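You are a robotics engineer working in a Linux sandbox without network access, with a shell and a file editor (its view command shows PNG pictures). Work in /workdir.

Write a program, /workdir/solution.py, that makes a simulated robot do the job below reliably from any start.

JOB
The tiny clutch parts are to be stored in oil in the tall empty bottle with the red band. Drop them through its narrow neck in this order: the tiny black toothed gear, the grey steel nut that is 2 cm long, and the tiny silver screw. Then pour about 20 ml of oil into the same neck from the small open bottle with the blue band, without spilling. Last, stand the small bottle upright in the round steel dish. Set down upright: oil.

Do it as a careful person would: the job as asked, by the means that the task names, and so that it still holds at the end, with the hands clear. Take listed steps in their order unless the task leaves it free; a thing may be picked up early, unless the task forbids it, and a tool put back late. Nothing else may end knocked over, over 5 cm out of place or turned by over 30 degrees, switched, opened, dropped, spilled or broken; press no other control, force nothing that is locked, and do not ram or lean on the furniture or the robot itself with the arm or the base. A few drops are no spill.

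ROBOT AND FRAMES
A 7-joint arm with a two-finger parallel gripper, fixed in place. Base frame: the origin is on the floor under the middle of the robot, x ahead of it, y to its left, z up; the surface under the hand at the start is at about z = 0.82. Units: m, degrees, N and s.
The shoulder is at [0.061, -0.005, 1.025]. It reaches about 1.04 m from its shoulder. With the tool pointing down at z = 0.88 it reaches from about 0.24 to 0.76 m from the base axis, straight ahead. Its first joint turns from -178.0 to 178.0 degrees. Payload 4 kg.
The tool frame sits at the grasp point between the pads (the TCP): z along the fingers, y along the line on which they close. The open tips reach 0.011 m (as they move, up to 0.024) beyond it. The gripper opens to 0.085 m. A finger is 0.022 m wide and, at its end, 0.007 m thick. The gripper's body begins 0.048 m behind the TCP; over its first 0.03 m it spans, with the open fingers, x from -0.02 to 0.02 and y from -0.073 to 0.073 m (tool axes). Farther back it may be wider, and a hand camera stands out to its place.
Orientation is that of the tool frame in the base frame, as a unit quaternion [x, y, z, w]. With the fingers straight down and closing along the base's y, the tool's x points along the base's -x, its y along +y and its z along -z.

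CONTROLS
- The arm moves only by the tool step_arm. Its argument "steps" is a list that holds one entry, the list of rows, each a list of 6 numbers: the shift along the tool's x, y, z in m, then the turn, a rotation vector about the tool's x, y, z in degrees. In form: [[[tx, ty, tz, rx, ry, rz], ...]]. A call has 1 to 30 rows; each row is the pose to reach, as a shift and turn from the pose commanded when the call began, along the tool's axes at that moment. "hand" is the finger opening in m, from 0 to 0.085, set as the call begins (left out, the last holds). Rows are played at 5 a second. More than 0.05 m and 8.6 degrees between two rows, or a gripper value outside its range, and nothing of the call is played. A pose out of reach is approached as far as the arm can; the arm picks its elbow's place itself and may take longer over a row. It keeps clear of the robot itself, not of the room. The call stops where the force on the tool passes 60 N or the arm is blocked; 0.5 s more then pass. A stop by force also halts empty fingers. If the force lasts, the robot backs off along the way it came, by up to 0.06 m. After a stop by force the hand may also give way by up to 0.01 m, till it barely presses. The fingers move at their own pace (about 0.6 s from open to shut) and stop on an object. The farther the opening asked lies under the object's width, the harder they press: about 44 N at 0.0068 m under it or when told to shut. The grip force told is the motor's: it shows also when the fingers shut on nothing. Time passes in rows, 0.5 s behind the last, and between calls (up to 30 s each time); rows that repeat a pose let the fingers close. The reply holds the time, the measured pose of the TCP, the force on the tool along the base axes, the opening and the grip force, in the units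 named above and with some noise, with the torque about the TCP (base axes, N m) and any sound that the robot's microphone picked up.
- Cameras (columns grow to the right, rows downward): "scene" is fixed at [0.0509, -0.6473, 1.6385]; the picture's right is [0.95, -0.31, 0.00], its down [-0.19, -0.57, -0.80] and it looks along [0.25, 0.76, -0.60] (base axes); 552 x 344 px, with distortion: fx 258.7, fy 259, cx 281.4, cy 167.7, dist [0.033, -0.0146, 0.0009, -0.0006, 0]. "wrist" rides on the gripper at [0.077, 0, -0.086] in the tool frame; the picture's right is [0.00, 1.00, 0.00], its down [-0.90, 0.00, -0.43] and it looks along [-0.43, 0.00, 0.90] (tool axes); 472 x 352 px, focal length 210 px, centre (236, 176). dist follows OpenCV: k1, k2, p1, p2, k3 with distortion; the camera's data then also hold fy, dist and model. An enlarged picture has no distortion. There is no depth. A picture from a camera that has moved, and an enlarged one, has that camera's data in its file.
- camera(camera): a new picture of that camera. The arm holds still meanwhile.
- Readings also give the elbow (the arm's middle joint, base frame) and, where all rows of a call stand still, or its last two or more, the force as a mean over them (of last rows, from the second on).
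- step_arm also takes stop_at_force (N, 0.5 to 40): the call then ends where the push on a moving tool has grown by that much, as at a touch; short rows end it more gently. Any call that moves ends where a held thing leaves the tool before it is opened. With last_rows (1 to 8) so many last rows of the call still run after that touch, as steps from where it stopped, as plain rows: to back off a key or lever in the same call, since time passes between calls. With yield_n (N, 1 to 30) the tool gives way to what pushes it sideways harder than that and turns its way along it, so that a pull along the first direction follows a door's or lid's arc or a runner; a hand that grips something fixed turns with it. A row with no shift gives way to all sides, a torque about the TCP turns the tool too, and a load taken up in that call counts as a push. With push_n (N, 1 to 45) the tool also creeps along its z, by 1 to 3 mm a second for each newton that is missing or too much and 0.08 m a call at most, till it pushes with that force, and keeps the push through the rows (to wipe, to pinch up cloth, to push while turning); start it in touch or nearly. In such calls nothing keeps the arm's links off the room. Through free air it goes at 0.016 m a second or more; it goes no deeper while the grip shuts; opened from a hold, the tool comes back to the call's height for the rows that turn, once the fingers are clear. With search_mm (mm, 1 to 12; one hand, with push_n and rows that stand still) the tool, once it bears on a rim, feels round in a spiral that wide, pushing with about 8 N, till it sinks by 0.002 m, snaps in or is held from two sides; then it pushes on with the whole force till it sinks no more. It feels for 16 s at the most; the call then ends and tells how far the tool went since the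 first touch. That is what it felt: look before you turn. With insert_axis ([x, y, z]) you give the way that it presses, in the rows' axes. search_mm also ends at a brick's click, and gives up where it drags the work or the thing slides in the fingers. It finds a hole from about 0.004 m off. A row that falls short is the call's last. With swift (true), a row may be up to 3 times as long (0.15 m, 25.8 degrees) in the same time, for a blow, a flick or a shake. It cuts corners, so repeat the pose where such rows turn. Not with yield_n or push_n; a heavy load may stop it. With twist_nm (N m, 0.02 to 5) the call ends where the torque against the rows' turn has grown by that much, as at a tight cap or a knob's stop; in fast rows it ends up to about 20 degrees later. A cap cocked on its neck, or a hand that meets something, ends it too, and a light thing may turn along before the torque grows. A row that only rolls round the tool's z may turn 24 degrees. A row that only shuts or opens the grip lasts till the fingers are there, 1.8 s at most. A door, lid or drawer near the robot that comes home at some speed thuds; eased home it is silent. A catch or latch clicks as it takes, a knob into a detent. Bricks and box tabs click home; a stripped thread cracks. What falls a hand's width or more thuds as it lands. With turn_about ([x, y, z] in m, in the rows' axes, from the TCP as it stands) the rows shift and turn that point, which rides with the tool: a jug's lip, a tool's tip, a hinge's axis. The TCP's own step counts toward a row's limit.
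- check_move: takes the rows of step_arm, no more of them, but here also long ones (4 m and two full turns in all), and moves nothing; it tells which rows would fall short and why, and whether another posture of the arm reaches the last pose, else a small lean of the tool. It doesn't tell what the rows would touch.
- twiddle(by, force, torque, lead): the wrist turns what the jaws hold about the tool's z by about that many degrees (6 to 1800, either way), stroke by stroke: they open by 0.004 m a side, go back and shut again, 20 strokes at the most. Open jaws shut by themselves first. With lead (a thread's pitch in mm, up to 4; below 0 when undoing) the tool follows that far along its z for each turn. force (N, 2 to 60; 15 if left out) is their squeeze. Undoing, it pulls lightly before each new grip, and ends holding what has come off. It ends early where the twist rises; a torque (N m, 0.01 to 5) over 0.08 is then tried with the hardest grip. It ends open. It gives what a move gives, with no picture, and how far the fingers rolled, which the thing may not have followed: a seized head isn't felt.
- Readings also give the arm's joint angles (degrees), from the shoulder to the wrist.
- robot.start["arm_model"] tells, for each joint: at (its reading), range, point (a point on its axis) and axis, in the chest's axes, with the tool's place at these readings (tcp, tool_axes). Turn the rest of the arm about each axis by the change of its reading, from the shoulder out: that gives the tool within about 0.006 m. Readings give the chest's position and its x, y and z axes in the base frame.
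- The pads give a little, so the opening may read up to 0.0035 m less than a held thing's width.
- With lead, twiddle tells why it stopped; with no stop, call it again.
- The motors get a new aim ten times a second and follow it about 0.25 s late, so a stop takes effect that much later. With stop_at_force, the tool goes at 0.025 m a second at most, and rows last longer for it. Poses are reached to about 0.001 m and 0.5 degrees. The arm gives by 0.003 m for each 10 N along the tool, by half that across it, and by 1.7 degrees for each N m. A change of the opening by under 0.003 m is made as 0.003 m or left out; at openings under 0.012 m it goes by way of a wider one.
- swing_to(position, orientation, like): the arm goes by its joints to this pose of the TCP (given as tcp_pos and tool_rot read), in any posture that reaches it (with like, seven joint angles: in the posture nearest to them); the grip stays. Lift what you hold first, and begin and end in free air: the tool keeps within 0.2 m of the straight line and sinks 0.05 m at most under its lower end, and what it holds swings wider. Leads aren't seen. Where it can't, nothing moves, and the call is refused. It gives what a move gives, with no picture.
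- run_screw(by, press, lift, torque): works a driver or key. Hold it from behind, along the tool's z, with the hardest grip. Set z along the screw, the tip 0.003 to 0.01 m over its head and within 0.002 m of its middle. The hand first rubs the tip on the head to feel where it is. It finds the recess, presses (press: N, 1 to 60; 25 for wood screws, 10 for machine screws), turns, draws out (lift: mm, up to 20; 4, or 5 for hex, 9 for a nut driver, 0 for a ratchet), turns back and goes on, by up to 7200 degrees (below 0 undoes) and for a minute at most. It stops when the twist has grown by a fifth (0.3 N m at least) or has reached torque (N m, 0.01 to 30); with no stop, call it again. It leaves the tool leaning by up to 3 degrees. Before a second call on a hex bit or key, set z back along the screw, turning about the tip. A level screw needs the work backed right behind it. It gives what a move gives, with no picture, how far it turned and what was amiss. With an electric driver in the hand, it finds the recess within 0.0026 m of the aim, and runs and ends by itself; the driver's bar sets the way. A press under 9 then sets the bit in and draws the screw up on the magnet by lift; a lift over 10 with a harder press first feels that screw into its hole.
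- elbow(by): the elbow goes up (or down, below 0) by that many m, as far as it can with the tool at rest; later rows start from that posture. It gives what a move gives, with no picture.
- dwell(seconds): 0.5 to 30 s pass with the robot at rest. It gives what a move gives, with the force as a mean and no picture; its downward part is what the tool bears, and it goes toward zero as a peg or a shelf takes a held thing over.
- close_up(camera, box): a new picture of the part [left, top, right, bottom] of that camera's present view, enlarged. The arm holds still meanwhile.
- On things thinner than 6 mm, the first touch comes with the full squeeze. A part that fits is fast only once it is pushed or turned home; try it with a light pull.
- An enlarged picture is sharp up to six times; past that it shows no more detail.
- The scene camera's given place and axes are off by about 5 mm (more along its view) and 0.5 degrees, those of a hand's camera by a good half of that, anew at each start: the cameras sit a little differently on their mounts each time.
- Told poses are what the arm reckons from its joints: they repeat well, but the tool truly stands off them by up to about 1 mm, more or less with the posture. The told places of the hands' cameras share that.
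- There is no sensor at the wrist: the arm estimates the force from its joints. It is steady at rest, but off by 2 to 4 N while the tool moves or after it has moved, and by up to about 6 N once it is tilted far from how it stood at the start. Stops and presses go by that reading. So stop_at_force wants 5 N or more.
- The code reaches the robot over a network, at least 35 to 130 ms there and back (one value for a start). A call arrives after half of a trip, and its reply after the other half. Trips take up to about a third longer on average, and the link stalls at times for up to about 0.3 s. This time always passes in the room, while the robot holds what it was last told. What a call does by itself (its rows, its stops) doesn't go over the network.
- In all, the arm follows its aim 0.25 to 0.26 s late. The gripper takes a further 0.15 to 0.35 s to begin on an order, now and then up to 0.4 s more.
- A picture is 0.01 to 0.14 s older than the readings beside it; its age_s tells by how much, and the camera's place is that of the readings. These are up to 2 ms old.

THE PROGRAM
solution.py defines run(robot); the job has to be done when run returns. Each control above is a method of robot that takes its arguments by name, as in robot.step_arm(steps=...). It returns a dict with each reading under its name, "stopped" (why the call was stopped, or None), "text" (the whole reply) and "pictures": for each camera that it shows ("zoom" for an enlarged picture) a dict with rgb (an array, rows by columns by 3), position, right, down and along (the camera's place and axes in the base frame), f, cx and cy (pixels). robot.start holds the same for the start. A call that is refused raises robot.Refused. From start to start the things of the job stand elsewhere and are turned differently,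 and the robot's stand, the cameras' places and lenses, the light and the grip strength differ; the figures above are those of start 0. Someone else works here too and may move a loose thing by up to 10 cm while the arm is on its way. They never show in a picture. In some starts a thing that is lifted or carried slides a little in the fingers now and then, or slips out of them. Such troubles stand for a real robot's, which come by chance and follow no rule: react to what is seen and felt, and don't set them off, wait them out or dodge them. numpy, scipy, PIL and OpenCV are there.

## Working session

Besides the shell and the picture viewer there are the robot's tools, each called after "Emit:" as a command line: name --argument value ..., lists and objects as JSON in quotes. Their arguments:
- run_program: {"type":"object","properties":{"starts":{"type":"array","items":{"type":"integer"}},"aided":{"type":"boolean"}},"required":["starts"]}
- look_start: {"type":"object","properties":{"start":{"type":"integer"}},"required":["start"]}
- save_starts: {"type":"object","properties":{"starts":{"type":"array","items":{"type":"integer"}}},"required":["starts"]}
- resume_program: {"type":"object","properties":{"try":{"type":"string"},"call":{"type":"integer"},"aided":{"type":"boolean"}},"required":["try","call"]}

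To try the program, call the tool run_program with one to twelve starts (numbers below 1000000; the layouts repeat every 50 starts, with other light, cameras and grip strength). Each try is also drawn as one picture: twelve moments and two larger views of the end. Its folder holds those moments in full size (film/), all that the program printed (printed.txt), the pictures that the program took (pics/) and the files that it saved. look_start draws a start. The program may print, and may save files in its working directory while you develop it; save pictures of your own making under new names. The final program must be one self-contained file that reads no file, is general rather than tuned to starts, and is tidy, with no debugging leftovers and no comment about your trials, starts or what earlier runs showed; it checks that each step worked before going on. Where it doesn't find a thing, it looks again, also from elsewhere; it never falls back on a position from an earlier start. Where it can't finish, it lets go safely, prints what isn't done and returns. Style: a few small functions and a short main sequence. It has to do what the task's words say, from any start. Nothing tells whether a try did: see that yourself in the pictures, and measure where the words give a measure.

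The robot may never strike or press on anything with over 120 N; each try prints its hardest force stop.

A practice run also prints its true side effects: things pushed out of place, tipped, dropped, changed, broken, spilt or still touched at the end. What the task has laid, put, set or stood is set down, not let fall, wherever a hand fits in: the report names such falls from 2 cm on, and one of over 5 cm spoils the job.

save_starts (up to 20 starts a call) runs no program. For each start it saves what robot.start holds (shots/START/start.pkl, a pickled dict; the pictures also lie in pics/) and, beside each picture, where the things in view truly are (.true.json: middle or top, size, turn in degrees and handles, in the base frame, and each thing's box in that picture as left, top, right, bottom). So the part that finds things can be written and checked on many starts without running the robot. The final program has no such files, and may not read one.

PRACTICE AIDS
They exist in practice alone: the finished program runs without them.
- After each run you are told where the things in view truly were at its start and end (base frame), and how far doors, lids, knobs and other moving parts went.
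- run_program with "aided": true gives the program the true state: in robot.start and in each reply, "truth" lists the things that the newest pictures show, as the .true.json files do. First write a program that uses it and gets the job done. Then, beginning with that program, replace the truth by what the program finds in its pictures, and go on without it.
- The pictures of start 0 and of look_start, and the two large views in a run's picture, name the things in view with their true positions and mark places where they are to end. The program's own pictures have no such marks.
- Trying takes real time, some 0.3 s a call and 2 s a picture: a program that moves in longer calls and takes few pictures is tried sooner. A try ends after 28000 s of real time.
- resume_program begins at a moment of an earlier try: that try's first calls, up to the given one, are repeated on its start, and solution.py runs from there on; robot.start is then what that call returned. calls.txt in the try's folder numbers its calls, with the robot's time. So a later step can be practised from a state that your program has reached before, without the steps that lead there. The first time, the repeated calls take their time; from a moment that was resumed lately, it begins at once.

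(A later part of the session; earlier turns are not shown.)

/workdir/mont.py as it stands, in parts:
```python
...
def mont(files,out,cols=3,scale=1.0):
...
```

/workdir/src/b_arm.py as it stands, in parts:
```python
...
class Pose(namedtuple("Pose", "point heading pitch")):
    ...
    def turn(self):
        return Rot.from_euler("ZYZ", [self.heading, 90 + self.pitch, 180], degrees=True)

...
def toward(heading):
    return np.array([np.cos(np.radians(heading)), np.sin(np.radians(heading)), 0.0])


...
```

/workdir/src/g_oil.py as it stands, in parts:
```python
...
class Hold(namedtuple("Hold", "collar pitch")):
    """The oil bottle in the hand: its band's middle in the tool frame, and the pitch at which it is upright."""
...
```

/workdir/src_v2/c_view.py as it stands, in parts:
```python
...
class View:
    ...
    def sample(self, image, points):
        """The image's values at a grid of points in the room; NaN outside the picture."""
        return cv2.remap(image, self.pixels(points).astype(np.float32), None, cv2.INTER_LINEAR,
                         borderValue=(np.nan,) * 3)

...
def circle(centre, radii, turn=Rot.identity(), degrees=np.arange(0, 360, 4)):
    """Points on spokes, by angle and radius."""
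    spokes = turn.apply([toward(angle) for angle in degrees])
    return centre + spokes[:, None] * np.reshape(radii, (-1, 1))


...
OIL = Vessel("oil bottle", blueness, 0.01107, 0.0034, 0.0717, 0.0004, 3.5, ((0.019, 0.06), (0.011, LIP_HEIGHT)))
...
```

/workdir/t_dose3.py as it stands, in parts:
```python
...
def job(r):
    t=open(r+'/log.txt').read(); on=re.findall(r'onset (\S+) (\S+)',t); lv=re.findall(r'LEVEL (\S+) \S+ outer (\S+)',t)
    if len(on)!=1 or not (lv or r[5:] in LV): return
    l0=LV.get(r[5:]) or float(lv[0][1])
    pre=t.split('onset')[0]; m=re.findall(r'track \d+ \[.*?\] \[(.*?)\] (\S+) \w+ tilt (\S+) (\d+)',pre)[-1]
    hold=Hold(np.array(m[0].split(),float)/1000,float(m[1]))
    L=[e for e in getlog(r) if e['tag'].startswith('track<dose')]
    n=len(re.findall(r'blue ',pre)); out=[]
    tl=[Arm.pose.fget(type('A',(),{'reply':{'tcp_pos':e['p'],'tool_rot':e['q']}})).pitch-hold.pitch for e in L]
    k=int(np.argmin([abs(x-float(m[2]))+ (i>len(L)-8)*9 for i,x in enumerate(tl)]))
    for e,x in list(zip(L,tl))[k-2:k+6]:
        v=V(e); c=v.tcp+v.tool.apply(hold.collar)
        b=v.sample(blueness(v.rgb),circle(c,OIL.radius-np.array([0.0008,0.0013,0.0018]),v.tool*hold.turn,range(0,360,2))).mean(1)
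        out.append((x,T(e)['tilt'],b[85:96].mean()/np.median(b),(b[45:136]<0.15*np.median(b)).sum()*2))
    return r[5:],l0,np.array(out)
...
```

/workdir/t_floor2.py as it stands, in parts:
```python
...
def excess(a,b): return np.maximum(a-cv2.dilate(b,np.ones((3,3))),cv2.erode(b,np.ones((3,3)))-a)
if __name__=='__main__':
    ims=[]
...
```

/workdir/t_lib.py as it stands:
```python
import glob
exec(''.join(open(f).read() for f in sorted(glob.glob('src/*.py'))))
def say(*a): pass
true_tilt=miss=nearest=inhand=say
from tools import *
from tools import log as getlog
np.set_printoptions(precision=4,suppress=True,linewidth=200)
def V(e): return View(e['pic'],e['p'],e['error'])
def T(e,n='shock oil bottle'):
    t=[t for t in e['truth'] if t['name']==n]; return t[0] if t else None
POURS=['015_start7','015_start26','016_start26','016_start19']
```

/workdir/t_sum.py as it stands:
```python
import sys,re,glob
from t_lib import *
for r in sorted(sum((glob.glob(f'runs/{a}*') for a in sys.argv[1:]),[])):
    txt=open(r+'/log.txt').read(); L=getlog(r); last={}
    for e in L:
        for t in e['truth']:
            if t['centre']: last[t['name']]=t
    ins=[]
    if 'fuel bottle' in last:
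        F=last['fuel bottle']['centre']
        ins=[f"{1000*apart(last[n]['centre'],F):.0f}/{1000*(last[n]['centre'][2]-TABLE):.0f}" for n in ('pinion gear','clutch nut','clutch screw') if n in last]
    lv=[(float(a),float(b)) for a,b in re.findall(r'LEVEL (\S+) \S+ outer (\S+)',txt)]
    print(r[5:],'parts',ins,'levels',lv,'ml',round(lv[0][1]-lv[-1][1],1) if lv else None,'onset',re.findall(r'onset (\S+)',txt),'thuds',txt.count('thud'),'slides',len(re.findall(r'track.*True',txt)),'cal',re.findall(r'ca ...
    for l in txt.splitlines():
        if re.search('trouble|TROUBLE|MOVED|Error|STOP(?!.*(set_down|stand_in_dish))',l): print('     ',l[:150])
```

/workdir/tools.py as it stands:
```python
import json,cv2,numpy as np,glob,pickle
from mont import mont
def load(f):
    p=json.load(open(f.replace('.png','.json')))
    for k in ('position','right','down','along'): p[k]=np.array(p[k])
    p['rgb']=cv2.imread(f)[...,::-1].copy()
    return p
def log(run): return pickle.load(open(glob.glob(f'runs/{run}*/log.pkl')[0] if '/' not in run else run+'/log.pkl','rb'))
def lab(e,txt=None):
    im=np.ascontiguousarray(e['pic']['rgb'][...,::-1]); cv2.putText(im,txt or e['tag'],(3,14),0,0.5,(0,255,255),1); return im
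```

```bash
cd /workdir && for s in 161 162 163 169; do echo -n "$s: "; sed -n '/STEP pour/,/STEP stand/p' runs/046_start$s/log.txt | grep -E "track|blue|onset" | tail -44 | awk '/track/{printf "%s/%s ",$(NF-1),$NF} /blue/{printf "[%.2f] ",$2} /onset/{printf "ONSET "}' | cut -c1-700; echo; done
```

```text
161: [0.67] 72.37/74 [0.65] 72.73/74 [0.63] 74.34/76 [0.62] 74.66/76 [0.62] 75.8/77 [0.59] 77.11/78 [0.57] 78.43/80 [0.55] 78.9/80 [0.56] 79.85/81 [0.47] 80.94/82 [0.08] 81.86/83 [-1.38] ONSET 83.24/84 84.04/85 85.02/86 86.05/87 86.92/88 87.94/89 88.89/90 90.22/91 90.74/92 92.06/93 93.03/94 93.99/95 95.02/96 95.13/96 94.97/96 94.56/96 95.1/96 84.1/85 83.72/85 [0.36] 

162: [0.64] 70.18/70 [0.64] 71.21/71 [0.65] 71.7/71 [0.65] 73.25/73 [0.65] 73.9/73 [0.64] 74.88/74 [0.63] 76.2/76 [0.64] 76.72/76 [0.63] 78.03/77 [0.64] 79.25/79 [0.21] 79.9/79 [-0.59] ONSET 81.12/81 81.86/81 82.91/82 84.13/84 84.75/84 86.33/86 86.92/86 88.02/87 88.88/88 89.98/89 91/90 92.14/92 92.98/93 93.13/93 92.98/92 92.44/92 93.28/93 81.95/82 82.1/82 [0.52] 

163: [0.68] 69.71/70 [0.67] 71.11/71 [0.67] 72.09/72 [0.65] 73.33/73 [0.66] 73.74/74 [0.65] 74.83/75 [0.65] 75.89/76 [0.65] 77.25/77 [0.64] 78.07/78 [0.59] 78.99/79 [0.34] 80/80 [-0.52] ONSET 80.84/81 81.95/82 83.02/83 84.15/84 85.07/85 85.75/85 87.1/87 87.72/88 88.99/89 90.46/90 91/91 91.95/92 92.89/93 93.16/93 92.89/93 92.98/93 92.89/93 81.95/82 81.94/82 [0.55] 

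169: [0.60] 72.88/73 [0.60] 73.96/74 [0.60] 75.07/75 [0.60] 76.03/76 [0.61] 77.21/77 [0.63] 77.56/78 [0.62] 79.26/80 [0.64] 80.02/80 [0.62] 81.15/81 [0.26] 81.92/82 [0.08] 82.8/83 [-1.02] ONSET 84.22/84 84.87/85 86.01/86 87.08/87 87.9/88 88.91/89 90.04/90 91/91 92.04/92 93.11/93 93.9/94 94.92/95 95.98/96 95.98/96 95.98/96 96.22/96 95.6/96 85.02/85 85.09/85 [0.46] 
```

```bash
cd /workdir && cat > t_dose4.py <<'E'
import re,numpy as np
D={'045_start40':19,'045_start131':21,'045_start132':18,'045_start134':20,'045_start135':22,'045_start136':20,'045_start138':21,'045_start139':21}
G=dict(zip([f'046_start{n}' for n in range(160,172)],[18.8,23.0,18.2,22.0,20.3,20.7,20.1,19.9,19.7,22.9,19.6,21.7]))
for S in (D,G):
  for lev in (0.2,0,-0.2):
    X=[]
    for r,ml in S.items():
        seq=[];tilts=[];on=None
        for l in open(f'runs/{r}/log.txt'):
            if l.startswith('  track'): t=float(l.split()[-2]); tilts.append(t)
            if 'blue' in l and on is None: seq.append((t,float(l.split()[1])))
            if 'onset' in l: on=float(l.split()[1])
        k=next((i for i,s in enumerate(seq) if s[1]<lev),len(seq)-1); (t0,b0),(t1,b1)=seq[k-1:k+1]
        cross=t0+(t1-t0)*(b0-lev)/(b0-b1); top=np.mean(sorted(tilts)[-5:]); X.append((top-cross,cross,ml))
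    X=np.array(X); A=np.c_[np.ones(len(X)),X[:,0]-X[:,0].mean(),X[:,1]-80]; c=np.linalg.lstsq(A,X[:,2],rcond=None)[0]
    print(lev,'delta',X[:,0].mean().round(2),X[:,0].std().round(2),'fit',c.round(2),'sd raw',X[:,2].std().round(2),'minus 2.05*delta',(X[:,2]-2.05*X[:,0]).std().round(2),'fit res',(X[:,2]-A@c).std().round(2))
    if lev==0: print(X.round(1).tolist())
E
python t_dose4.py
```

```text
0.2 delta 13.87 0.22 fit [20.39  0.57  0.27] sd raw 1.2 minus 2.05*delta 1.09 fit res 0.87
0 delta 13.62 0.22 fit [20.31  1.2   0.24] sd raw 1.2 minus 2.05*delta 1.03 fit res 0.86
[[13.6, 75.3, 19.0], [14.0, 82.9, 21.0], [13.2, 75.8, 18.0], [13.7, 82.2, 20.0], [13.6, 80.4, 22.0], [13.6, 80.4, 20.0], [13.4, 82.5, 21.0], [13.7, 78.3, 21.0]]
-0.2 delta 13.38 0.26 fit [20.26  1.5   0.22] sd raw 1.2 minus 2.05*delta 0.99 fit res 0.83
0.2 delta 13.87 0.33 fit [20.7   2.8   0.11] sd raw 1.47 minus 2.05*delta 1.15 fit res 1.08
0 delta 13.57 0.27 fit [20.7   2.75  0.15] sd raw 1.47 minus 2.05*delta 1.27 fit res 1.19
[[13.5, 75.4, 18.8], [14.0, 81.0, 23.0], [13.5, 79.4, 18.2], [13.6, 79.4, 22.0], [13.8, 77.2, 20.3], [13.7, 82.2, 20.7], [13.5, 76.4, 20.1], [12.9, 81.0, 19.9], [13.6, 75.4, 19.7], [14.0, 82.0, 22.9], [13.4, 83.6, 19.6], [13.4, 76.6, 21.7]]
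-0.2 delta 13.37 0.33 fit [20.68  2.07  0.16] sd raw 1.47 minus 2.05*delta 1.31 fit res 1.23
```

Emit:
run_program --starts '[172,173,174,175,176,177,178,179,152,153,154,155]' --aided true

```text
start 172: the program ran to its end; ended at 468 s after 343 calls; force stops 0; side effects: none; picture: runs/047_start172/film.png
truly, at the start (base frame, m): fuel bottle middle [0.519, -0.031, 0.904], turned -173.0 degrees; shock oil bottle middle [0.314, 0.006, 0.864], turned 54.0 degrees; steel parts dish middle [0.564, -0.385, 0.832], turned -48.0 degrees
truly, at the end (base frame, m): fuel bottle middle [0.519, -0.031, 0.904], turned -173.0 degrees; shock oil bottle middle [0.564, -0.386, 0.868], turned -20.0 degrees; steel parts dish middle [0.564, -0.385, 0.832], turned -48.0 degrees; bench scale tare button middle [0.694, -0.47, 0.839], slid to -0.0 (shut 0.0, open 0.002); nitro engine middle [0.702, -0.137, 0.865], turned -110.0 degrees; bench scale middle [0.78, -0.415, 0.829], turned -90.0 degrees; shop rag middle [0.662, -0.617, 0.823], its own corners [[0.558, -0.519, 0.823], [0.563, -0.716, 0.823], [0.761, -0.712, 0.824], [0.756, -0.515, 0.823]], 100% lying open; tyre sander switch middle [0.916, -0.375, 0.888], slid to 0.0 (shut 0.0, open 0.012)
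truly, parts that move: front belt pulley turns from 0 (shut) to 360 (open) degrees: 1.4 at the start, 1.4 to 1.4 on the way, 1.4 at the end; rear belt pulley turns from 0 (shut) to 360 (open) degrees: 1.9 at the start, 1.9 to 1.9 on the way, 1.9 at the end; rear left suspension arm turns from 0 (shut) to 4 (open) degrees: -0 at the start, -0 to -0 on the way, -0 at the end; front left suspension arm turns from 0 (shut) to 4 (open) degrees: -0 at the start, -0 to -0 on the way, -0 at the end; tank lid turns from 0 (shut) to 85 (open) degrees: -0 at the start, -0 to -0 on the way, -0 at the end; bench scale tare button slides from 0 (shut) to 2 (open) mm: -0 at the start, -0 to -0 on the way, -0 at the end; tyre sander switch slides from 0 (shut) to 12 (open) mm: 0 at the start, 0 to 0 on the way, 0 at the end; front left steering knuckle turns from -18 (shut) to 18 (open) degrees: -0 at the start, -0 to -0 on the way, -0 at the end

start 173: the program ran to its end; ended at 547 s after 359 calls; force stops 0; side effects: none; picture: runs/047_start173/film.png
truly, at the start (base frame, m): fuel bottle middle [0.317, 0.024, 0.904], turned -16.0 degrees; shock oil bottle middle [0.516, 0.248, 0.864], turned 165.0 degrees; steel parts dish middle [0.566, -0.208, 0.832], turned -75.0 degrees
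truly, at the end (base frame, m): fuel bottle middle [0.317, 0.024, 0.904], turned -16.0 degrees; shock oil bottle middle [0.566, -0.208, 0.868], turned 118.0 degrees; steel parts dish middle [0.566, -0.208, 0.832], turned -75.0 degrees; nitro engine middle [0.702, -0.187, 0.865], turned -110.0 degrees; clutch shoe middle [0.667, -0.004, 0.822], turned -51.0 degrees; thrust ring middle [0.692, -0.016, 0.821], turned -90.0 degrees; cup washer middle [0.683, 0.001, 0.821], turned -90.0 degrees; clutch shoe middle [0.669, 0.023, 0.822], turned -54.0 degrees; rear foam wheel middle [0.759, -0.046, 0.85], turned -57.0 degrees; clutch bell middle [0.722, 0.008, 0.833], turned -90.0 degrees; flywheel middle [0.695, 0.047, 0.826], turned -54.0 degrees; rear belt pulley middle [0.767, 0.008, 0.852], turned to 1.9 degrees (shut 0.0, open 360.0); exhaust coupler middle [0.681, 0.083, 0.833], turned -90.0 degrees; exhaust coupler middle [0.667, 0.1, 0.833], turned -90.0 degrees; exhaust coupler middle [0.655, 0.115, 0.833], turned -90.0 degrees; battery box lid middle [0.717, 0.111, 0.86], turned -57.0 degrees
truly, parts that move: front belt pulley turns from 0 (shut) to 360 (open) degrees: 1.4 at the start, 1.4 to 1.4 on the way, 1.4 at the end; tank lid turns from 0 (shut) to 85 (open) degrees: -0 at the start, -0 to -0 on the way, -0 at the end; rear belt pulley turns from 0 (shut) to 360 (open) degrees: 1.9 at the start, 1.9 to 1.9 on the way, 1.9 at the end; front left steering knuckle turns from -18 (shut) to 18 (open) degrees: -0 at the start, -0 to -0 on the way, -0 at the end; front left suspension arm turns from 0 (shut) to 4 (open) degrees: -0 at the start, -0 to -0 on the way, -0 at the end; front left tie rod turns from -20 (shut) to 20 (open) degrees: 0 at the start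, 0 to 0 on the way, 0 at the end; front right suspension arm turns from 0 (shut) to 4 (open) degrees: -0 at the start, -0 to -0 on the way, -0 at the end; front right tie rod turns from -20 (shut) to 20 (open) degrees: 0 at the start, 0 to 0 on the way, 0 at the end

start 174: the program ran to its end; ended at 365 s after 265 calls; force stops 0; side effects: none; picture: runs/047_start174/film.png
truly, at the start (base frame, m): fuel bottle middle [0.375, -0.157, 0.904], turned -39.0 degrees; shock oil bottle middle [0.523, 0.338, 0.864], turned 70.0 degrees; steel parts dish middle [0.571, -0.363, 0.832], turned 172.0 degrees; front foam wheel middle [0.616, 0.173, 0.85], turned -57.0 degrees
truly, at the end (base frame, m): fuel bottle middle [0.374, -0.158, 0.904], turned -39.0 degrees; shock oil bottle middle [0.572, -0.362, 0.868], turned -1.0 degrees; steel parts dish middle [0.571, -0.363, 0.832], turned 172.0 degrees; nitro engine middle [0.702, -0.187, 0.865], turned -110.0 degrees; bench scale middle [0.78, -0.465, 0.829], turned -90.0 degrees; clutch shoe middle [0.667, -0.004, 0.822], turned -51.0 degrees; rear foam wheel middle [0.759, -0.046, 0.85], turned -57.0 degrees; thrust ring middle [0.692, -0.016, 0.821], turned -90.0 degrees; clutch shoe middle [0.669, 0.022, 0.822], turned -54.0 degrees
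truly, parts that move: front belt pulley turns from 0 (shut) to 360 (open) degrees: 1.4 at the start, 1.4 to 1.4 on the way, 1.4 at the end; front left suspension arm turns from 0 (shut) to 4 (open) degrees: -0 at the start, -0 to -0 on the way, -0 at the end; tank lid turns from 0 (shut) to 85 (open) degrees: -0 at the start, -0 to -0 on the way, -0 at the end; rear belt pulley turns from 0 (shut) to 360 (open) degrees: 1.9 at the start, 1.9 to 1.9 on the way, 1.9 at the end; rear left suspension arm turns from 0 (shut) to 4 (open) degrees: -0 at the start, -0 to -0 on the way, -0 at the end; front right suspension arm turns from 0 (shut) to 4 (open) degrees: -0 at the start, -0 to -0 on the way, -0 at the end; front right steering knuckle turns from -18 (shut) to 18 (open) degrees: -0 at the start, -0 to -0 on the way, -0 at the end; front left steering knuckle turns from -18 (shut) to 18 (open) degrees: -0 at the start, -0 to -0 on the way, -0 at the end

start 175: the program ran to its end; ended at 409 s after 294 calls; force stops 0; side effects: none; picture: runs/047_start175/film.png
truly, at the start (base frame, m): fuel bottle middle [0.473, 0.041, 0.904], turned 154.0 degrees; shock oil bottle middle [0.426, 0.33, 0.864], turned -151.0 degrees; steel parts dish middle [0.542, -0.159, 0.832], turned 152.0 degrees
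truly, at the end (base frame, m): fuel bottle middle [0.473, 0.041, 0.904], turned 154.0 degrees; shock oil bottle middle [0.542, -0.158, 0.868], turned -98.0 degrees; steel parts dish middle [0.542, -0.159, 0.832], turned 152.0 degrees; nitro engine middle [0.702, -0.137, 0.865], turned -110.0 degrees; clutch shoe middle [0.667, 0.046, 0.822], turned -51.0 degrees; thrust ring middle [0.692, 0.034, 0.821], turned -90.0 degrees; cup washer middle [0.683, 0.051, 0.821], turned -90.0 degrees; clutch shoe middle [0.669, 0.072, 0.822], turned -54.0 degrees; rear foam wheel middle [0.759, 0.004, 0.85], turned -57.0 degrees; clutch bell middle [0.722, 0.058, 0.833], turned -90.0 degrees; flywheel middle [0.695, 0.096, 0.826], turned -54.0 degrees; exhaust coupler middle [0.681, 0.133, 0.833], turned -90.0 degrees; rear belt pulley middle [0.767, 0.057, 0.852], turned to 1.9 degrees (shut 0.0, open 360.0); exhaust coupler middle [0.667, 0.15, 0.833], turned -90.0 degrees; rear left suspension arm middle [0.783, 0.021, 0.839], turned to -0.0 degrees (shut 0.0, open 4.0); battery box lid middle [0.718, 0.16, 0.86], turned -57.0 degrees
truly, parts that move: front belt pulley turns from 0 (shut) to 360 (open) degrees: 1.4 at the start, 1.4 to 1.4 on the way, 1.4 at the end; front left suspension arm turns from 0 (shut) to 4 (open) degrees: -0 at the start, -0 to -0 on the way, -0 at the end; rear belt pulley turns from 0 (shut) to 360 (open) degrees: 1.9 at the start, 1.9 to 1.9 on the way, 1.9 at the end; tank lid turns from 0 (shut) to 85 (open) degrees: -0 at the start, -0 to -0 on the way, -0 at the end; rear left suspension arm turns from 0 (shut) to 4 (open) degrees: -0 at the start, -0 to -0 on the way, -0 at the end; front right suspension arm turns from 0 (shut) to 4 (open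) degrees: -0 at the start, -0 to -0 on the way, -0 at the end; front left steering knuckle turns from -18 (shut) to 18 (open) degrees: -0 at the start, -0 to -0 on the way, -0 at the end; front left tie rod turns from -20 (shut) to 20 (open) degrees: 0 at the start, 0 to 0 on the way, 0 at the end

start 176: the program ran to its end; ended at 346 s after 264 calls; force stops 0; side effects: none; picture: runs/047_start176/film.png
truly, at the start (base frame, m): fuel bottle middle [0.426, -0.04, 0.904], turned 96.0 degrees; shock oil bottle middle [0.259, 0.1, 0.864], turned -99.0 degrees; steel parts dish middle [0.504, -0.242, 0.832], turned -80.0 degrees; front foam wheel middle [0.566, 0.223, 0.85], turned -57.0 degrees; clutch shoe middle [0.617, 0.046, 0.822], turned -51.0 degrees
truly, at the end (base frame, m): fuel bottle middle [0.426, -0.041, 0.904], turned 96.0 degrees; shock oil bottle middle [0.506, -0.242, 0.868], turned -4.0 degrees; steel parts dish middle [0.504, -0.242, 0.832], turned -80.0 degrees; nitro engine middle [0.652, -0.137, 0.865], turned -110.0 degrees; clutch shoe middle [0.617, 0.046, 0.822], turned -51.0 degrees; thrust ring middle [0.642, 0.034, 0.821], turned -90.0 degrees; cup washer middle [0.633, 0.051, 0.821], turned -90.0 degrees; bench scale tare button middle [0.644, -0.47, 0.839], slid to -0.0 (shut 0.0, open 0.002); rear foam wheel middle [0.709, 0.004, 0.85], turned -57.0 degrees; clutch shoe middle [0.619, 0.073, 0.822], turned -54.0 degrees; bench scale middle [0.73, -0.415, 0.829], turned -90.0 degrees
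truly, parts that move: front belt pulley turns from 0 (shut) to 360 (open) degrees: 1.4 at the start, 1.4 to 1.4 on the way, 1.4 at the end; rear belt pulley turns from 0 (shut) to 360 (open) degrees: 1.9 at the start, 1.9 to 1.9 on the way, 1.9 at the end; rear left suspension arm turns from 0 (shut) to 4 (open) degrees: -0 at the start, -0 to -0 on the way, -0 at the end; front left suspension arm turns from 0 (shut) to 4 (open) degrees: -0 at the start, -0 to -0 on the way, -0 at the end; tank lid turns from 0 (shut) to 85 (open) degrees: -0 at the start, -0 to -0 on the way, -0 at the end; brake lever turns from 0 (shut) to 25 (open) degrees: -0 at the start, -0 to -0 on the way, -0 at the end; bench scale tare button slides from 0 (shut) to 2 (open) mm: -0 at the start, -0 to -0 on the way, -0 at the end; front left steering knuckle turns from -18 (shut) to 18 (open) degrees: -0 at the start, -0 to -0 on the way, -0 at the end

start 177: the program ran to its end; ended at 366 s after 271 calls; force stops 0; side effects: none; picture: runs/047_start177/film.png
truly, at the start (base frame, m): fuel bottle middle [0.384, 0.063, 0.904], turned 177.0 degrees; shock oil bottle middle [0.474, 0.09, 0.864], turned 75.0 degrees; steel parts dish middle [0.576, -0.454, 0.832], turned -129.0 degrees; front foam wheel middle [0.616, 0.173, 0.85], turned -57.0 degrees
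truly, at the end (base frame, m): fuel bottle middle [0.384, 0.063, 0.904], turned 177.0 degrees; shock oil bottle middle [0.577, -0.453, 0.868], turned 70.0 degrees; steel parts dish middle [0.576, -0.454, 0.832], turned -129.0 degrees; bench scale tare button middle [0.694, -0.52, 0.839], slid to -0.0 (shut 0.0, open 0.002); nitro engine middle [0.702, -0.187, 0.865], turned -110.0 degrees; bench scale middle [0.78, -0.465, 0.829], turned -90.0 degrees; shop rag middle [0.662, -0.667, 0.823], its own corners [[0.558, -0.569, 0.823], [0.562, -0.766, 0.823], [0.761, -0.762, 0.824], [0.756, -0.565, 0.823]], 100% lying open; parts brush middle [0.825, -0.635, 0.837], turned -80.0 degrees; sanding arm middle [0.94, -0.394, 0.903], turned to -0.0 degrees (shut 0.0, open 18.0)
truly, parts that move: front left suspension arm turns from 0 (shut) to 4 (open) degrees: -0 at the start, -0 to -0 on the way, -0 at the end; front belt pulley turns from 0 (shut) to 360 (open) degrees: 1.4 at the start, 1.4 to 1.4 on the way, 1.4 at the end; tank lid turns from 0 (shut) to 85 (open) degrees: -0 at the start, -0 to -0 on the way, -0 at the end; front right suspension arm turns from 0 (shut) to 4 (open) degrees: -0 at the start, -0 to -0 on the way, -0 at the end; rear belt pulley turns from 0 (shut) to 360 (open) degrees: 1.9 at the start, 1.9 to 1.9 on the way, 1.9 at the end; rear left suspension arm turns from 0 (shut) to 4 (open) degrees: -0 at the start, -0 to -0 on the way, -0 at the end; brake lever turns from 0 (shut) to 25 (open) degrees: -0 at the start, -0 to -0 on the way, -0 at the end; front right steering knuckle turns from -18 (shut) to 18 (open) degrees: -0 at the start, -0 to -0 on the way, -0 at the end

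start 178: the program ran to its end; ended at 350 s after 275 calls; force stops 0; side effects: none; picture: runs/047_start178/film.png
truly, at the start (base frame, m): fuel bottle middle [0.403, -0.119, 0.904], turned 55.0 degrees; shock oil bottle middle [0.496, 0.15, 0.864], turned -20.0 degrees; steel parts dish middle [0.547, -0.102, 0.832], turned 26.0 degrees; front foam wheel middle [0.616, 0.273, 0.85], turned -57.0 degrees
truly, at the end (base frame, m): fuel bottle middle [0.403, -0.119, 0.904], turned 55.0 degrees; shock oil bottle middle [0.544, -0.1, 0.868], turned -51.0 degrees; steel parts dish middle [0.547, -0.102, 0.832], turned 26.0 degrees; nitro engine middle [0.702, -0.087, 0.865], turned -110.0 degrees; clutch shoe middle [0.667, 0.096, 0.822], turned -51.0 degrees; clutch shoe middle [0.669, 0.122, 0.822], turned -54.0 degrees; rear foam wheel middle [0.759, 0.054, 0.85], turned -57.0 degrees; clutch bell middle [0.722, 0.108, 0.833], turned -90.0 degrees; flywheel middle [0.695, 0.146, 0.826], turned -54.0 degrees; exhaust coupler middle [0.681, 0.183, 0.833], turned -90.0 degrees; rear belt pulley middle [0.767, 0.107, 0.852], turned to 1.9 degrees (shut 0.0, open 360.0); rear left suspension arm middle [0.783, 0.071, 0.839], turned to -0.0 degrees (shut 0.0, open 4.0); exhaust coupler middle [0.668, 0.2, 0.833], turned -90.0 degrees; exhaust coupler middle [0.655, 0.215, 0.833], turned -90.0 degrees; battery box lid middle [0.718, 0.21, 0.86], turned -57.0 degrees; front belt pulley middle [0.671, 0.237, 0.842], turned to 1.4 degrees (shut 0.0, open 360.0)
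truly, parts that move: rear belt pulley turns from 0 (shut) to 360 (open) degrees: 1.9 at the start, 1.9 to 1.9 on the way, 1.9 at the end; front belt pulley turns from 0 (shut) to 360 (open) degrees: 1.4 at the start, 1.4 to 1.4 on the way, 1.4 at the end; front left suspension arm turns from 0 (shut) to 4 (open) degrees: -0 at the start, -0 to -0 on the way, -0 at the end; tank lid turns from 0 (shut) to 85 (open) degrees: -0 at the start, -0 to -0 on the way, -0 at the end; rear left suspension arm turns from 0 (shut) to 4 (open) degrees: -0 at the start, -0 to -0 on the way, -0 at the end; bench scale tare button slides from 0 (shut) to 2 (open) mm: -0 at the start, -0 to -0 on the way, -0 at the end; front left steering knuckle turns from -18 (shut) to 18 (open) degrees: -0 at the start, -0 to -0 on the way, -0 at the end; front left tie rod turns from -20 (shut) to 20 (open) degrees: 0 at the start, 0 to 0 on the way, 0 at the end

start 179: the program ran to its end; ended at 332 s after 263 calls; force stops 0; side effects: none; picture: runs/047_start179/film.png
truly, at the start (base frame, m): fuel bottle middle [0.377, 0.039, 0.904], turned -151.0 degrees; shock oil bottle middle [0.4, 0.234, 0.864], turned 163.0 degrees; steel parts dish middle [0.549, -0.208, 0.832], turned 102.0 degrees
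truly, at the end (base frame, m): fuel bottle middle [0.377, 0.038, 0.904], turned -151.0 degrees; shock oil bottle middle [0.548, -0.207, 0.868], turned 105.0 degrees; steel parts dish middle [0.549, -0.208, 0.832], turned 102.0 degrees; nitro engine middle [0.702, -0.187, 0.865], turned -110.0 degrees; clutch shoe middle [0.667, -0.004, 0.822], turned -51.0 degrees; thrust ring middle [0.692, -0.016, 0.821], turned -90.0 degrees; cup washer middle [0.683, 0.001, 0.821], turned -90.0 degrees; clutch shoe middle [0.669, 0.022, 0.822], turned -54.0 degrees; rear foam wheel middle [0.759, -0.046, 0.85], turned -57.0 degrees; clutch bell middle [0.722, 0.008, 0.833], turned -90.0 degrees; flywheel middle [0.695, 0.046, 0.826], turned -54.0 degrees; exhaust coupler middle [0.681, 0.083, 0.833], turned -90.0 degrees; exhaust coupler middle [0.667, 0.1, 0.833], turned -90.0 degrees; exhaust coupler middle [0.655, 0.115, 0.833], turned -90.0 degrees; battery box lid middle [0.717, 0.11, 0.86], turned -57.0 degrees; front belt pulley middle [0.671, 0.137, 0.842], turned to 1.4 degrees (shut 0.0, open 360.0)
truly, parts that move: front belt pulley turns from 0 (shut) to 360 (open) degrees: 1.4 at the start, 1.4 to 1.4 on the way, 1.4 at the end; tank lid turns from 0 (shut) to 85 (open) degrees: -0 at the start, -0 to -0 on the way, -0 at the end; rear belt pulley turns from 0 (shut) to 360 (open) degrees: 1.9 at the start, 1.9 to 1.9 on the way, 1.9 at the end; front right suspension arm turns from 0 (shut) to 4 (open) degrees: -0 at the start, -0 to -0 on the way, -0 at the end; rear left suspension arm turns from 0 (shut) to 4 (open) degrees: -0 at the start, -0 to -0 on the way, -0 at the end; front left steering knuckle turns from -18 (shut) to 18 (open) degrees: -0 at the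 start, -0 to -0 on the way, -0 at the end; front left tie rod turns from -20 (shut) to 20 (open) degrees: 0 at the start, 0 to 0 on the way, 0 at the end; bench scale tare button slides from 0 (shut) to 2 (open) mm: -0 at the start, -0 to -0 on the way, -0 at the end

start 152: the program ran to its end; ended at 607 s after 537 calls; force stops 0; side effects: none; picture: runs/047_start152/film.png
truly, at the start (base frame, m): fuel bottle middle [0.506, -0.175, 0.904], turned 87.0 degrees; shock oil bottle middle [0.515, 0.304, 0.864], turned 9.0 degrees; steel parts dish middle [0.577, -0.294, 0.832], turned -14.0 degrees
truly, at the end (base frame, m): fuel bottle middle [0.506, -0.175, 0.904], turned 87.0 degrees; shock oil bottle middle [0.579, -0.292, 0.868], turned 70.0 degrees; steel parts dish middle [0.577, -0.294, 0.832], turned -14.0 degrees; nitro engine middle [0.702, -0.087, 0.865], turned -110.0 degrees; bench scale tare button middle [0.694, -0.42, 0.839], slid to -0.0 (shut 0.0, open 0.002); bench scale middle [0.78, -0.365, 0.829], turned -90.0 degrees; shop rag middle [0.662, -0.567, 0.823], its own corners [[0.558, -0.469, 0.823], [0.563, -0.666, 0.823], [0.761, -0.662, 0.824], [0.756, -0.465, 0.823]], 100% lying open; rear foam wheel middle [0.759, 0.054, 0.85], turned -57.0 degrees; clutch shoe middle [0.667, 0.096, 0.822], turned -51.0 degrees
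truly, parts that move: bench scale tare button slides from 0 (shut) to 2 (open) mm: -0 at the start, -0 to -0 on the way, -0 at the end; front belt pulley turns from 0 (shut) to 360 (open) degrees: 1.4 at the start, 1.4 to 1.4 on the way, 1.4 at the end; tank lid turns from 0 (shut) to 85 (open) degrees: -0 at the start, -0 to -0 on the way, -0 at the end; spur gear turns from 0 (shut) to 360 (open) degrees: 1.9 at the start, 1.9 to 1.9 on the way, 1.9 at the end; rear belt pulley turns from 0 (shut) to 360 (open) degrees: 1.9 at the start, 1.9 to 1.9 on the way, 1.9 at the end; rear left suspension arm turns from 0 (shut) to 4 (open) degrees: -0 at the start, -0 to -0 on the way, -0 at the end; front left suspension arm turns from 0 (shut) to 4 (open) degrees: -0 at the start, -0 to -0 on the way, -0 at the end; front right suspension arm turns from 0 (shut) to 4 (open) degrees: -0 at the start, -0 to -0 on the way, -0 at the end

start 153: the program ran to its end; ended at 394 s after 295 calls; force stops 0; side effects: none; picture: runs/047_start153/film.png
truly, at the start (base frame, m): fuel bottle middle [0.473, 0.177, 0.904], turned -148.0 degrees; shock oil bottle middle [0.385, 0.199, 0.864], turned -162.0 degrees; steel parts dish middle [0.612, -0.254, 0.832], turned 69.0 degrees
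truly, at the end (base frame, m): fuel bottle middle [0.473, 0.177, 0.904], turned -148.0 degrees; shock oil bottle middle [0.613, -0.254, 0.868], turned 143.0 degrees; steel parts dish middle [0.612, -0.254, 0.832], turned 69.0 degrees; nitro engine middle [0.752, -0.137, 0.865], turned -110.0 degrees; clutch shoe middle [0.717, 0.046, 0.822], turned -51.0 degrees; thrust ring middle [0.742, 0.034, 0.821], turned -90.0 degrees; rear foam wheel middle [0.809, 0.004, 0.85], turned -57.0 degrees; cup washer middle [0.733, 0.051, 0.821], turned -90.0 degrees; bench scale middle [0.83, -0.415, 0.829], turned -90.0 degrees; clutch shoe middle [0.719, 0.072, 0.822], turned -54.0 degrees; clutch bell middle [0.772, 0.058, 0.833], turned -90.0 degrees; rear left suspension arm middle [0.833, 0.021, 0.839], turned to -0.0 degrees (shut 0.0, open 4.0); rear belt pulley middle [0.817, 0.057, 0.852], turned to 1.9 degrees (shut 0.0, open 360.0); flywheel middle [0.745, 0.096, 0.826], turned -54.0 degrees
truly, parts that move: front left suspension arm turns from 0 (shut) to 4 (open) degrees: -0 at the start, -0 to -0 on the way, -0 at the end; front left tie rod turns from -20 (shut) to 20 (open) degrees: 0 at the start, 0 to 0 on the way, 0 at the end; front belt pulley turns from 0 (shut) to 360 (open) degrees: 1.4 at the start, 1.4 to 1.4 on the way, 1.4 at the end; tank lid turns from 0 (shut) to 85 (open) degrees: -0 at the start, -0 to -0 on the way, -0 at the end; front right suspension arm turns from 0 (shut) to 4 (open) degrees: -0 at the start, -0 to -0 on the way, -0 at the end; front right tie rod turns from -20 (shut) to 20 (open) degrees: 0 at the start, 0 to 0 on the way, 0 at the end; rear belt pulley turns from 0 (shut) to 360 (open) degrees: 1.9 at the start, 1.9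 to 1.9 on the way, 1.9 at the end; bench scale tare button slides from 0 (shut) to 2 (open) mm: -0 at the start, -0 to -0 on the way, -0 at the end

start 154: the program ran to its end; ended at 386 s after 273 calls; force stops 0; side effects: none; picture: runs/047_start154/film.png
truly, at the start (base frame, m): fuel bottle middle [0.379, 0.013, 0.904], turned 22.0 degrees; shock oil bottle middle [0.455, 0.346, 0.864], turned 51.0 degrees; steel parts dish middle [0.601, -0.233, 0.832], turned -113.0 degrees
truly, at the end (base frame, m): fuel bottle middle [0.378, 0.013, 0.904], turned 23.0 degrees; shock oil bottle middle [0.602, -0.232, 0.868], turned -4.0 degrees; steel parts dish middle [0.601, -0.233, 0.832], turned -113.0 degrees; nitro engine middle [0.752, -0.137, 0.865], turned -110.0 degrees; clutch shoe middle [0.717, 0.046, 0.822], turned -51.0 degrees; thrust ring middle [0.742, 0.034, 0.821], turned -90.0 degrees; cup washer middle [0.733, 0.051, 0.821], turned -90.0 degrees; rear foam wheel middle [0.809, 0.004, 0.85], turned -57.0 degrees; clutch shoe middle [0.719, 0.072, 0.822], turned -54.0 degrees; clutch bell middle [0.772, 0.058, 0.833], turned -90.0 degrees; bench scale middle [0.83, -0.415, 0.829], turned -90.0 degrees; rear left suspension arm middle [0.833, 0.021, 0.839], turned to -0.0 degrees (shut 0.0, open 4.0); flywheel middle [0.745, 0.096, 0.826], turned -54.0 degrees
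truly, parts that move: front belt pulley turns from 0 (shut) to 360 (open) degrees: 1.4 at the start, 1.4 to 1.4 on the way, 1.4 at the end; front left suspension arm turns from 0 (shut) to 4 (open) degrees: -0 at the start, -0 to -0 on the way, -0 at the end; rear belt pulley turns from 0 (shut) to 360 (open) degrees: 1.9 at the start, 1.9 to 1.9 on the way, 1.9 at the end; front right suspension arm turns from 0 (shut) to 4 (open) degrees: -0 at the start, -0 to -0 on the way, -0 at the end; rear left suspension arm turns from 0 (shut) to 4 (open) degrees: -0 at the start, -0 to -0 on the way, -0 at the end; tank lid turns from 0 (shut) to 85 (open) degrees: -0 at the start, -0 to -0 on the way, -0 at the end; front left steering knuckle turns from -18 (shut) to 18 (open) degrees: -0 at the start, -0 to -0 on the way, -0 at the end; front left tie rod turns from -20 (shut) to 20 (open) degrees: 0 at the start, 0 to 0 on the way, 0 at the end

start 155: the program ran to its end; ended at 423 s after 346 calls; force stops 0; side effects: none; picture: runs/047_start155/film.png
truly, at the start (base frame, m): fuel bottle middle [0.385, -0.138, 0.904], turned -173.0 degrees; shock oil bottle middle [0.439, 0.208, 0.864], turned -44.0 degrees; steel parts dish middle [0.56, -0.159, 0.832], turned -2.0 degrees
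truly, at the end (base frame, m): fuel bottle middle [0.385, -0.138, 0.904], turned -173.0 degrees; shock oil bottle middle [0.56, -0.16, 0.868], turned 152.0 degrees; steel parts dish middle [0.56, -0.159, 0.832], turned -2.0 degrees; nitro engine middle [0.702, -0.137, 0.865], turned -110.0 degrees; clutch shoe middle [0.667, 0.046, 0.822], turned -51.0 degrees; thrust ring middle [0.692, 0.034, 0.821], turned -90.0 degrees; cup washer middle [0.683, 0.051, 0.821], turned -90.0 degrees; clutch shoe middle [0.669, 0.072, 0.822], turned -54.0 degrees; rear foam wheel middle [0.759, 0.004, 0.85], turned -57.0 degrees; clutch bell middle [0.722, 0.058, 0.833], turned -90.0 degrees; flywheel middle [0.695, 0.096, 0.826], turned -54.0 degrees; rear belt pulley middle [0.767, 0.057, 0.852], turned to 1.9 degrees (shut 0.0, open 360.0); front foam wheel middle [0.616, 0.223, 0.85], turned -57.0 degrees; bench scale tare button middle [0.694, -0.47, 0.839], slid to -0.0 (shut 0.0, open 0.002)
truly, parts that move: front belt pulley turns from 0 (shut) to 360 (open) degrees: 1.4 at the start, 1.4 to 1.4 on the way, 1.4 at the end; rear belt pulley turns from 0 (shut) to 360 (open) degrees: 1.9 at the start, 1.9 to 1.9 on the way, 1.9 at the end; front left suspension arm turns from 0 (shut) to 4 (open) degrees: -0 at the start, -0 to -0 on the way, -0 at the end; tank lid turns from 0 (shut) to 85 (open) degrees: -0 at the start, -0 to -0 on the way, -0 at the end; front right suspension arm turns from 0 (shut) to 4 (open) degrees: -0 at the start, -0 to -0 on the way, -0 at the end; rear left suspension arm turns from 0 (shut) to 4 (open) degrees: -0 at the start, -0 to -0 on the way, -0 at the end; front left steering knuckle turns from -18 (shut) to 18 (open) degrees: -0 at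 the start, -0 to -0 on the way, -0 at the end; front left tie rod turns from -20 (shut) to 20 (open) degrees: 0 at the start, 0 to 0 on the way, 0 at the end
```

```bash
cd /workdir; python t_sum.py 047 | sed 's/levels \[\] ml None//' | grep -v "STOP\|MOVED" | cut -c1-130; grep -h "floor" runs/047*/log.txt | awk '{print $2}' | sort -n | head -4 | tr '\n' ' '; cat runs/047*/printed.txt | head; python t_check.py 047 | sed 's/before.*ML/ML/' | tr '\n' ';'
```

```text
047_start152 parts ['25/8', '1/14', '21/6']  onset ['81'] thuds 4 slides 2 cal ['0.1237 6'] end 537 607.1
        trouble what the fingers held slipped out
        trouble what the fingers held slipped out
        trouble what the fingers held slipped out
      TROUBLE too little oil has run out
      TROUBLE too little oil has run out
047_start153 parts ['7/8', '18/8', '13/6']  onset ['82'] thuds 3 slides 0 cal ['0.1179 6'] end 295 393.8
047_start154 parts ['7/8', '19/8', '23/6']  onset ['75'] thuds 3 slides 1 cal ['0.09882 6'] end 273 386.1
047_start155 parts ['0/8', '17/8', '16/6']  onset ['77'] thuds 3 slides 3 cal ['0.1312 6'] end 346 423.1
      TROUBLE too little oil has run out
047_start172 parts ['0/8', '1/23', '17/6']  onset ['82'] thuds 5 slides 0 cal ['0.1119 6'] end 343 468.1
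        trouble the screw was not caught
        trouble what the fingers held slipped out
047_start173 parts ['1/8', '1/23', '20/8']  onset ['79'] thuds 4 slides 3 cal ['0.1683 6'] end 359 546.8
        trouble what the fingers held slipped out
        trouble the screw was not caught
      TROUBLE the oil bottle does not stay in the hand as it was taken
      TROUBLE the oil bottle does not stay in the hand as it was taken
047_start174 parts ['14/8', '8/8', '19/6']  onset ['77'] thuds 3 slides 0 cal ['0.149 6'] end 265 364.4
047_start175 parts ['1/8', '21/8', '25/6']  onset ['81'] thuds 3 slides 4 cal ['0.09426 6'] end 294 408.9
      TROUBLE the oil bottle does not stay in the hand as it was taken
047_start176 parts ['7/8', '13/8', '22/6']  onset ['79'] thuds 3 slides 0 cal ['0.121 6'] end 264 345.5
047_start177 parts ['5/8', '21/8', '25/6']  onset ['78'] thuds 3 slides 1 cal ['0.1369 6'] end 271 366
047_start178 parts ['1/8', '16/8', '17/6']  onset ['82'] thuds 3 slides 1 cal ['0.2107 6'] end 275 349.5
047_start179 parts ['1/8', '20/8', '1/15']  onset ['82'] thuds 2 slides 1 cal ['0.1154 6'] end 263 331.6
0.01135 0.09425 0.09437 0.1163 047_start152 ML 23.7;047_start153 ML 19.9;047_start154 ML 17.8;047_start155 ML 21.4;047_start172 ML 20.7;047_start173 ML 20.8;047_start174 ML 20.2;047_start175 ML 20.0;047_start176 ML 20.2;047_start177 ML 18.2;047_start178 ML 21.1;047_start179 ML 21.0;mean 20.430666666666664 sd 1.4547563166978241;
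```

```bash
cd /workdir && cat > t_pour.sh <<'E'
sed -n '/STEP pour/,/STEP stand/p' runs/$1/log.txt | grep -E "track|blue|onset|TROUBLE" | awk '/track/{printf "%s/%s%s ",$(NF-1),$NF,($(NF-3)=="True"?"S(" $(NF-4) ")":"")} /blue/{printf "[%.2f] ",$2} /onset/{printf "ONSET "} /TROUBLE/{printf "\nTROUBLE\n"}'; echo
E
for s in 152 155; do echo "== $s"; sh t_pour.sh 047_start$s | awk '{n=length($0); print (n>420? "..." substr($0,n-420):$0)}'; done; grep -B12 "floor 0.011" runs/047*/log.txt | grep -E "floor|trouble|STOP|drop" | cut -c1-170
```

```text
== 152
... 66.95/68 [0.18] 67.99/69 [0.17] 68.88/70 [0.17] 69.9/71 [0.16] 70.96/72 [0.16] 71.99/73 [0.15] 72.89/74 [0.16] 74.3/75 [0.16] 75/76 [0.15] 76.09/77 [0.15] 77.16/78 [0.12] 77.6/78 [0.12] 79.22/80 [0.09] 79.69/80 [0.09] 81.37/82 [-1.16] ONSET 81.66/82 83.09/84 84.09/85 85.22/86 85.89/87 86.86/88 87.91/89 89.23/90 89.69/90 91.19/92 91.96/93 93.06/94 93.82/95 94.08/95 93.74/95 93.99/95 94.28/95 82.69/83 83.22/84 [-0.04] 
TROUBLE
-0.1585/1 0.3039/1 20/21 39.65/40 52.27/53 61.99/63 63/64 64.01/65 64.9/66 66.01/67 66.93/68 67.99/69 69.08/70 70.11/71 70.71/71 72.36/73 72.76/74 73.88/75 75.2/76 75.9/77 77.21/78 77.76/78 79.18/80 80.06/81 81.1/82 81.61/82 83.15/84 84.1/85 84.72/85 86.15/87 86.96/88 88.21/89 89.13/90 89.87/91 90.98/92 92.11/93 92.93/94 93.97/95 93.88/95 93.97/95 93.97/95 93.94/95 82.84/84 83.05/84 [-0.04] 
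TROUBLE
0.1101/1 -0.1585/1 20.09/21 39.85/41 51.97/53 61.99/63 62.92/64 64.19/67 64.98/68 66/69 67.13/70 68.08/71 68.44/71 70.41/73 71.13/74 71.94/75 73.07/76 73.93/77 74.97/78 75.97/79 77.05/80 77.93/81 78.84/82 80.11/83 81.11/84 81.7/84 83.35/86 84.09/87 84.75/88 86.12/89 86.83/90 88.01/91 89.18/92 90.03/93 90.94/94 91.79/95 92.91/96 94.25/97 93.81/96 93.81/96 94.33/97 93.81/96 82.95/86 83.11/86 [0.23] 
== 155
...3.29/63 [0.38] 64.02/64 [0.38] 64.9/65 [0.38] 66.03/66 [0.38] 66.66/66 [0.37] 68.43/68 [0.37] 68.77/68 [0.37] 70.14/70 [0.38] 70.9/71 [0.38] 72.04/72 [0.36] 73.09/73 [0.32] 74.04/74 [0.27] 74.97/75 [0.05] 75.68/75 [0.13] 77.13/77 [-0.49] ONSET 78.24/78 78.89/79 80.06/80 80.96/81 82.1/82 82.99/83 83.95/84 84.87/85 86.02/86 87.22/87 87.45/87 89.43/89 89.83/89 90.08/90 89.8/89 89.83/89 90.11/90 79.04/79 79.03/79 [-0.19] 
TROUBLE
2.375/2S(37.5) -0.02435/0 19.78/20 40.14/40 52.22/52 61.61/61 63.29/63 63.98/64 64.71/64 66.2/66 66.92/67 68.03/68 69.11/69 69.84/70 70.88/71 72.45/72 75.24/76S(35) 73.84/74 75.08/76 75.77/76 77.19/78 78.3/79 78.97/79 79.72/80 81.22/82 81.93/82 83.08/84 83.82/84 85.19/86 85.78/86 87.23/88 87.88/88 89.05/90 89.66/90 90.19/91 90/91 89.76/90 90.19/91 79.03/79 79.05/80 [0.23] 
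runs/047_start172/log.txt-  trouble what the fingers held slipped out
runs/047_start172/log.txt-  drop 0.0032 clutch screw off neck [-13.   0.  94.]
runs/047_start172/log.txt:  floor 0.01135
```

```bash
cd /workdir && cat > t_neck.py <<'E'
from t_lib import *
import sys,re
def pours(r):
    L=[e for e in getlog('runs/'+r) if e['tag'].startswith('track')]
    txt=open(f'runs/{r}/log.txt').read().splitlines(); out=[]; k=-1; 
    Ls=[]
    for e in L:
        if e['pic']['f']>400: Ls.append(e)
    for l in txt:
        if l.startswith('  track'):
            k+=1; m=re.findall(r'\[(.*?)\]',l); w=l.split(); hold=Hold(np.array(m[1].split(),float)/1000,float(w[-5])); tilt=float(w[-2])
        if l.startswith('    blue'): out.append((Ls[k],hold,tilt,float(l.split()[1])))
    return out
def crop(e,hold,txt):
    v=V(e); c=v.tcp+v.tool.apply(hold.collar); turn=v.tool*hold.turn
    n=np.arange(-0.016,0.016,0.00012); g=c+np.stack(np.meshgrid(n,n,[0.0]),-1)[:,:,0]@turn.as_matrix().T
    im=np.nan_to_num(v.sample(v.rgb,g)).astype(np.uint8)[...,::-1].transpose(1,0,2).copy()
    for a in (170,190):
        p=(OIL.radius-0.0013)*toward(a); cv2.circle(im,(int((p[1]+0.016)/0.00012),int((p[0]+0.016)/0.00012)),2,(0,0,255),-1)
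    cv2.putText(im,txt,(3,260),0,0.6,(0,255,255),2); return im
if __name__=='__main__':
    ims=[]
    for a in sys.argv[1:]:
        r,idx=a.split(':'); P=pours(r)
        ims+=[crop(*P[int(i)][:2],f'{r[-3:]} {P[int(i)][2]:.0f} {P[int(i)][3]:.2f}') for i in idx.split(',')]
    mont(ims,'m.png',5,0.9)
E
python t_neck.py 047_start152:5,-5,-4,-3,-1 047_start155:5,-5,-3,-2,-1 047_start176:5,-4,-3,-2,-1
```

```text
(no output)
```

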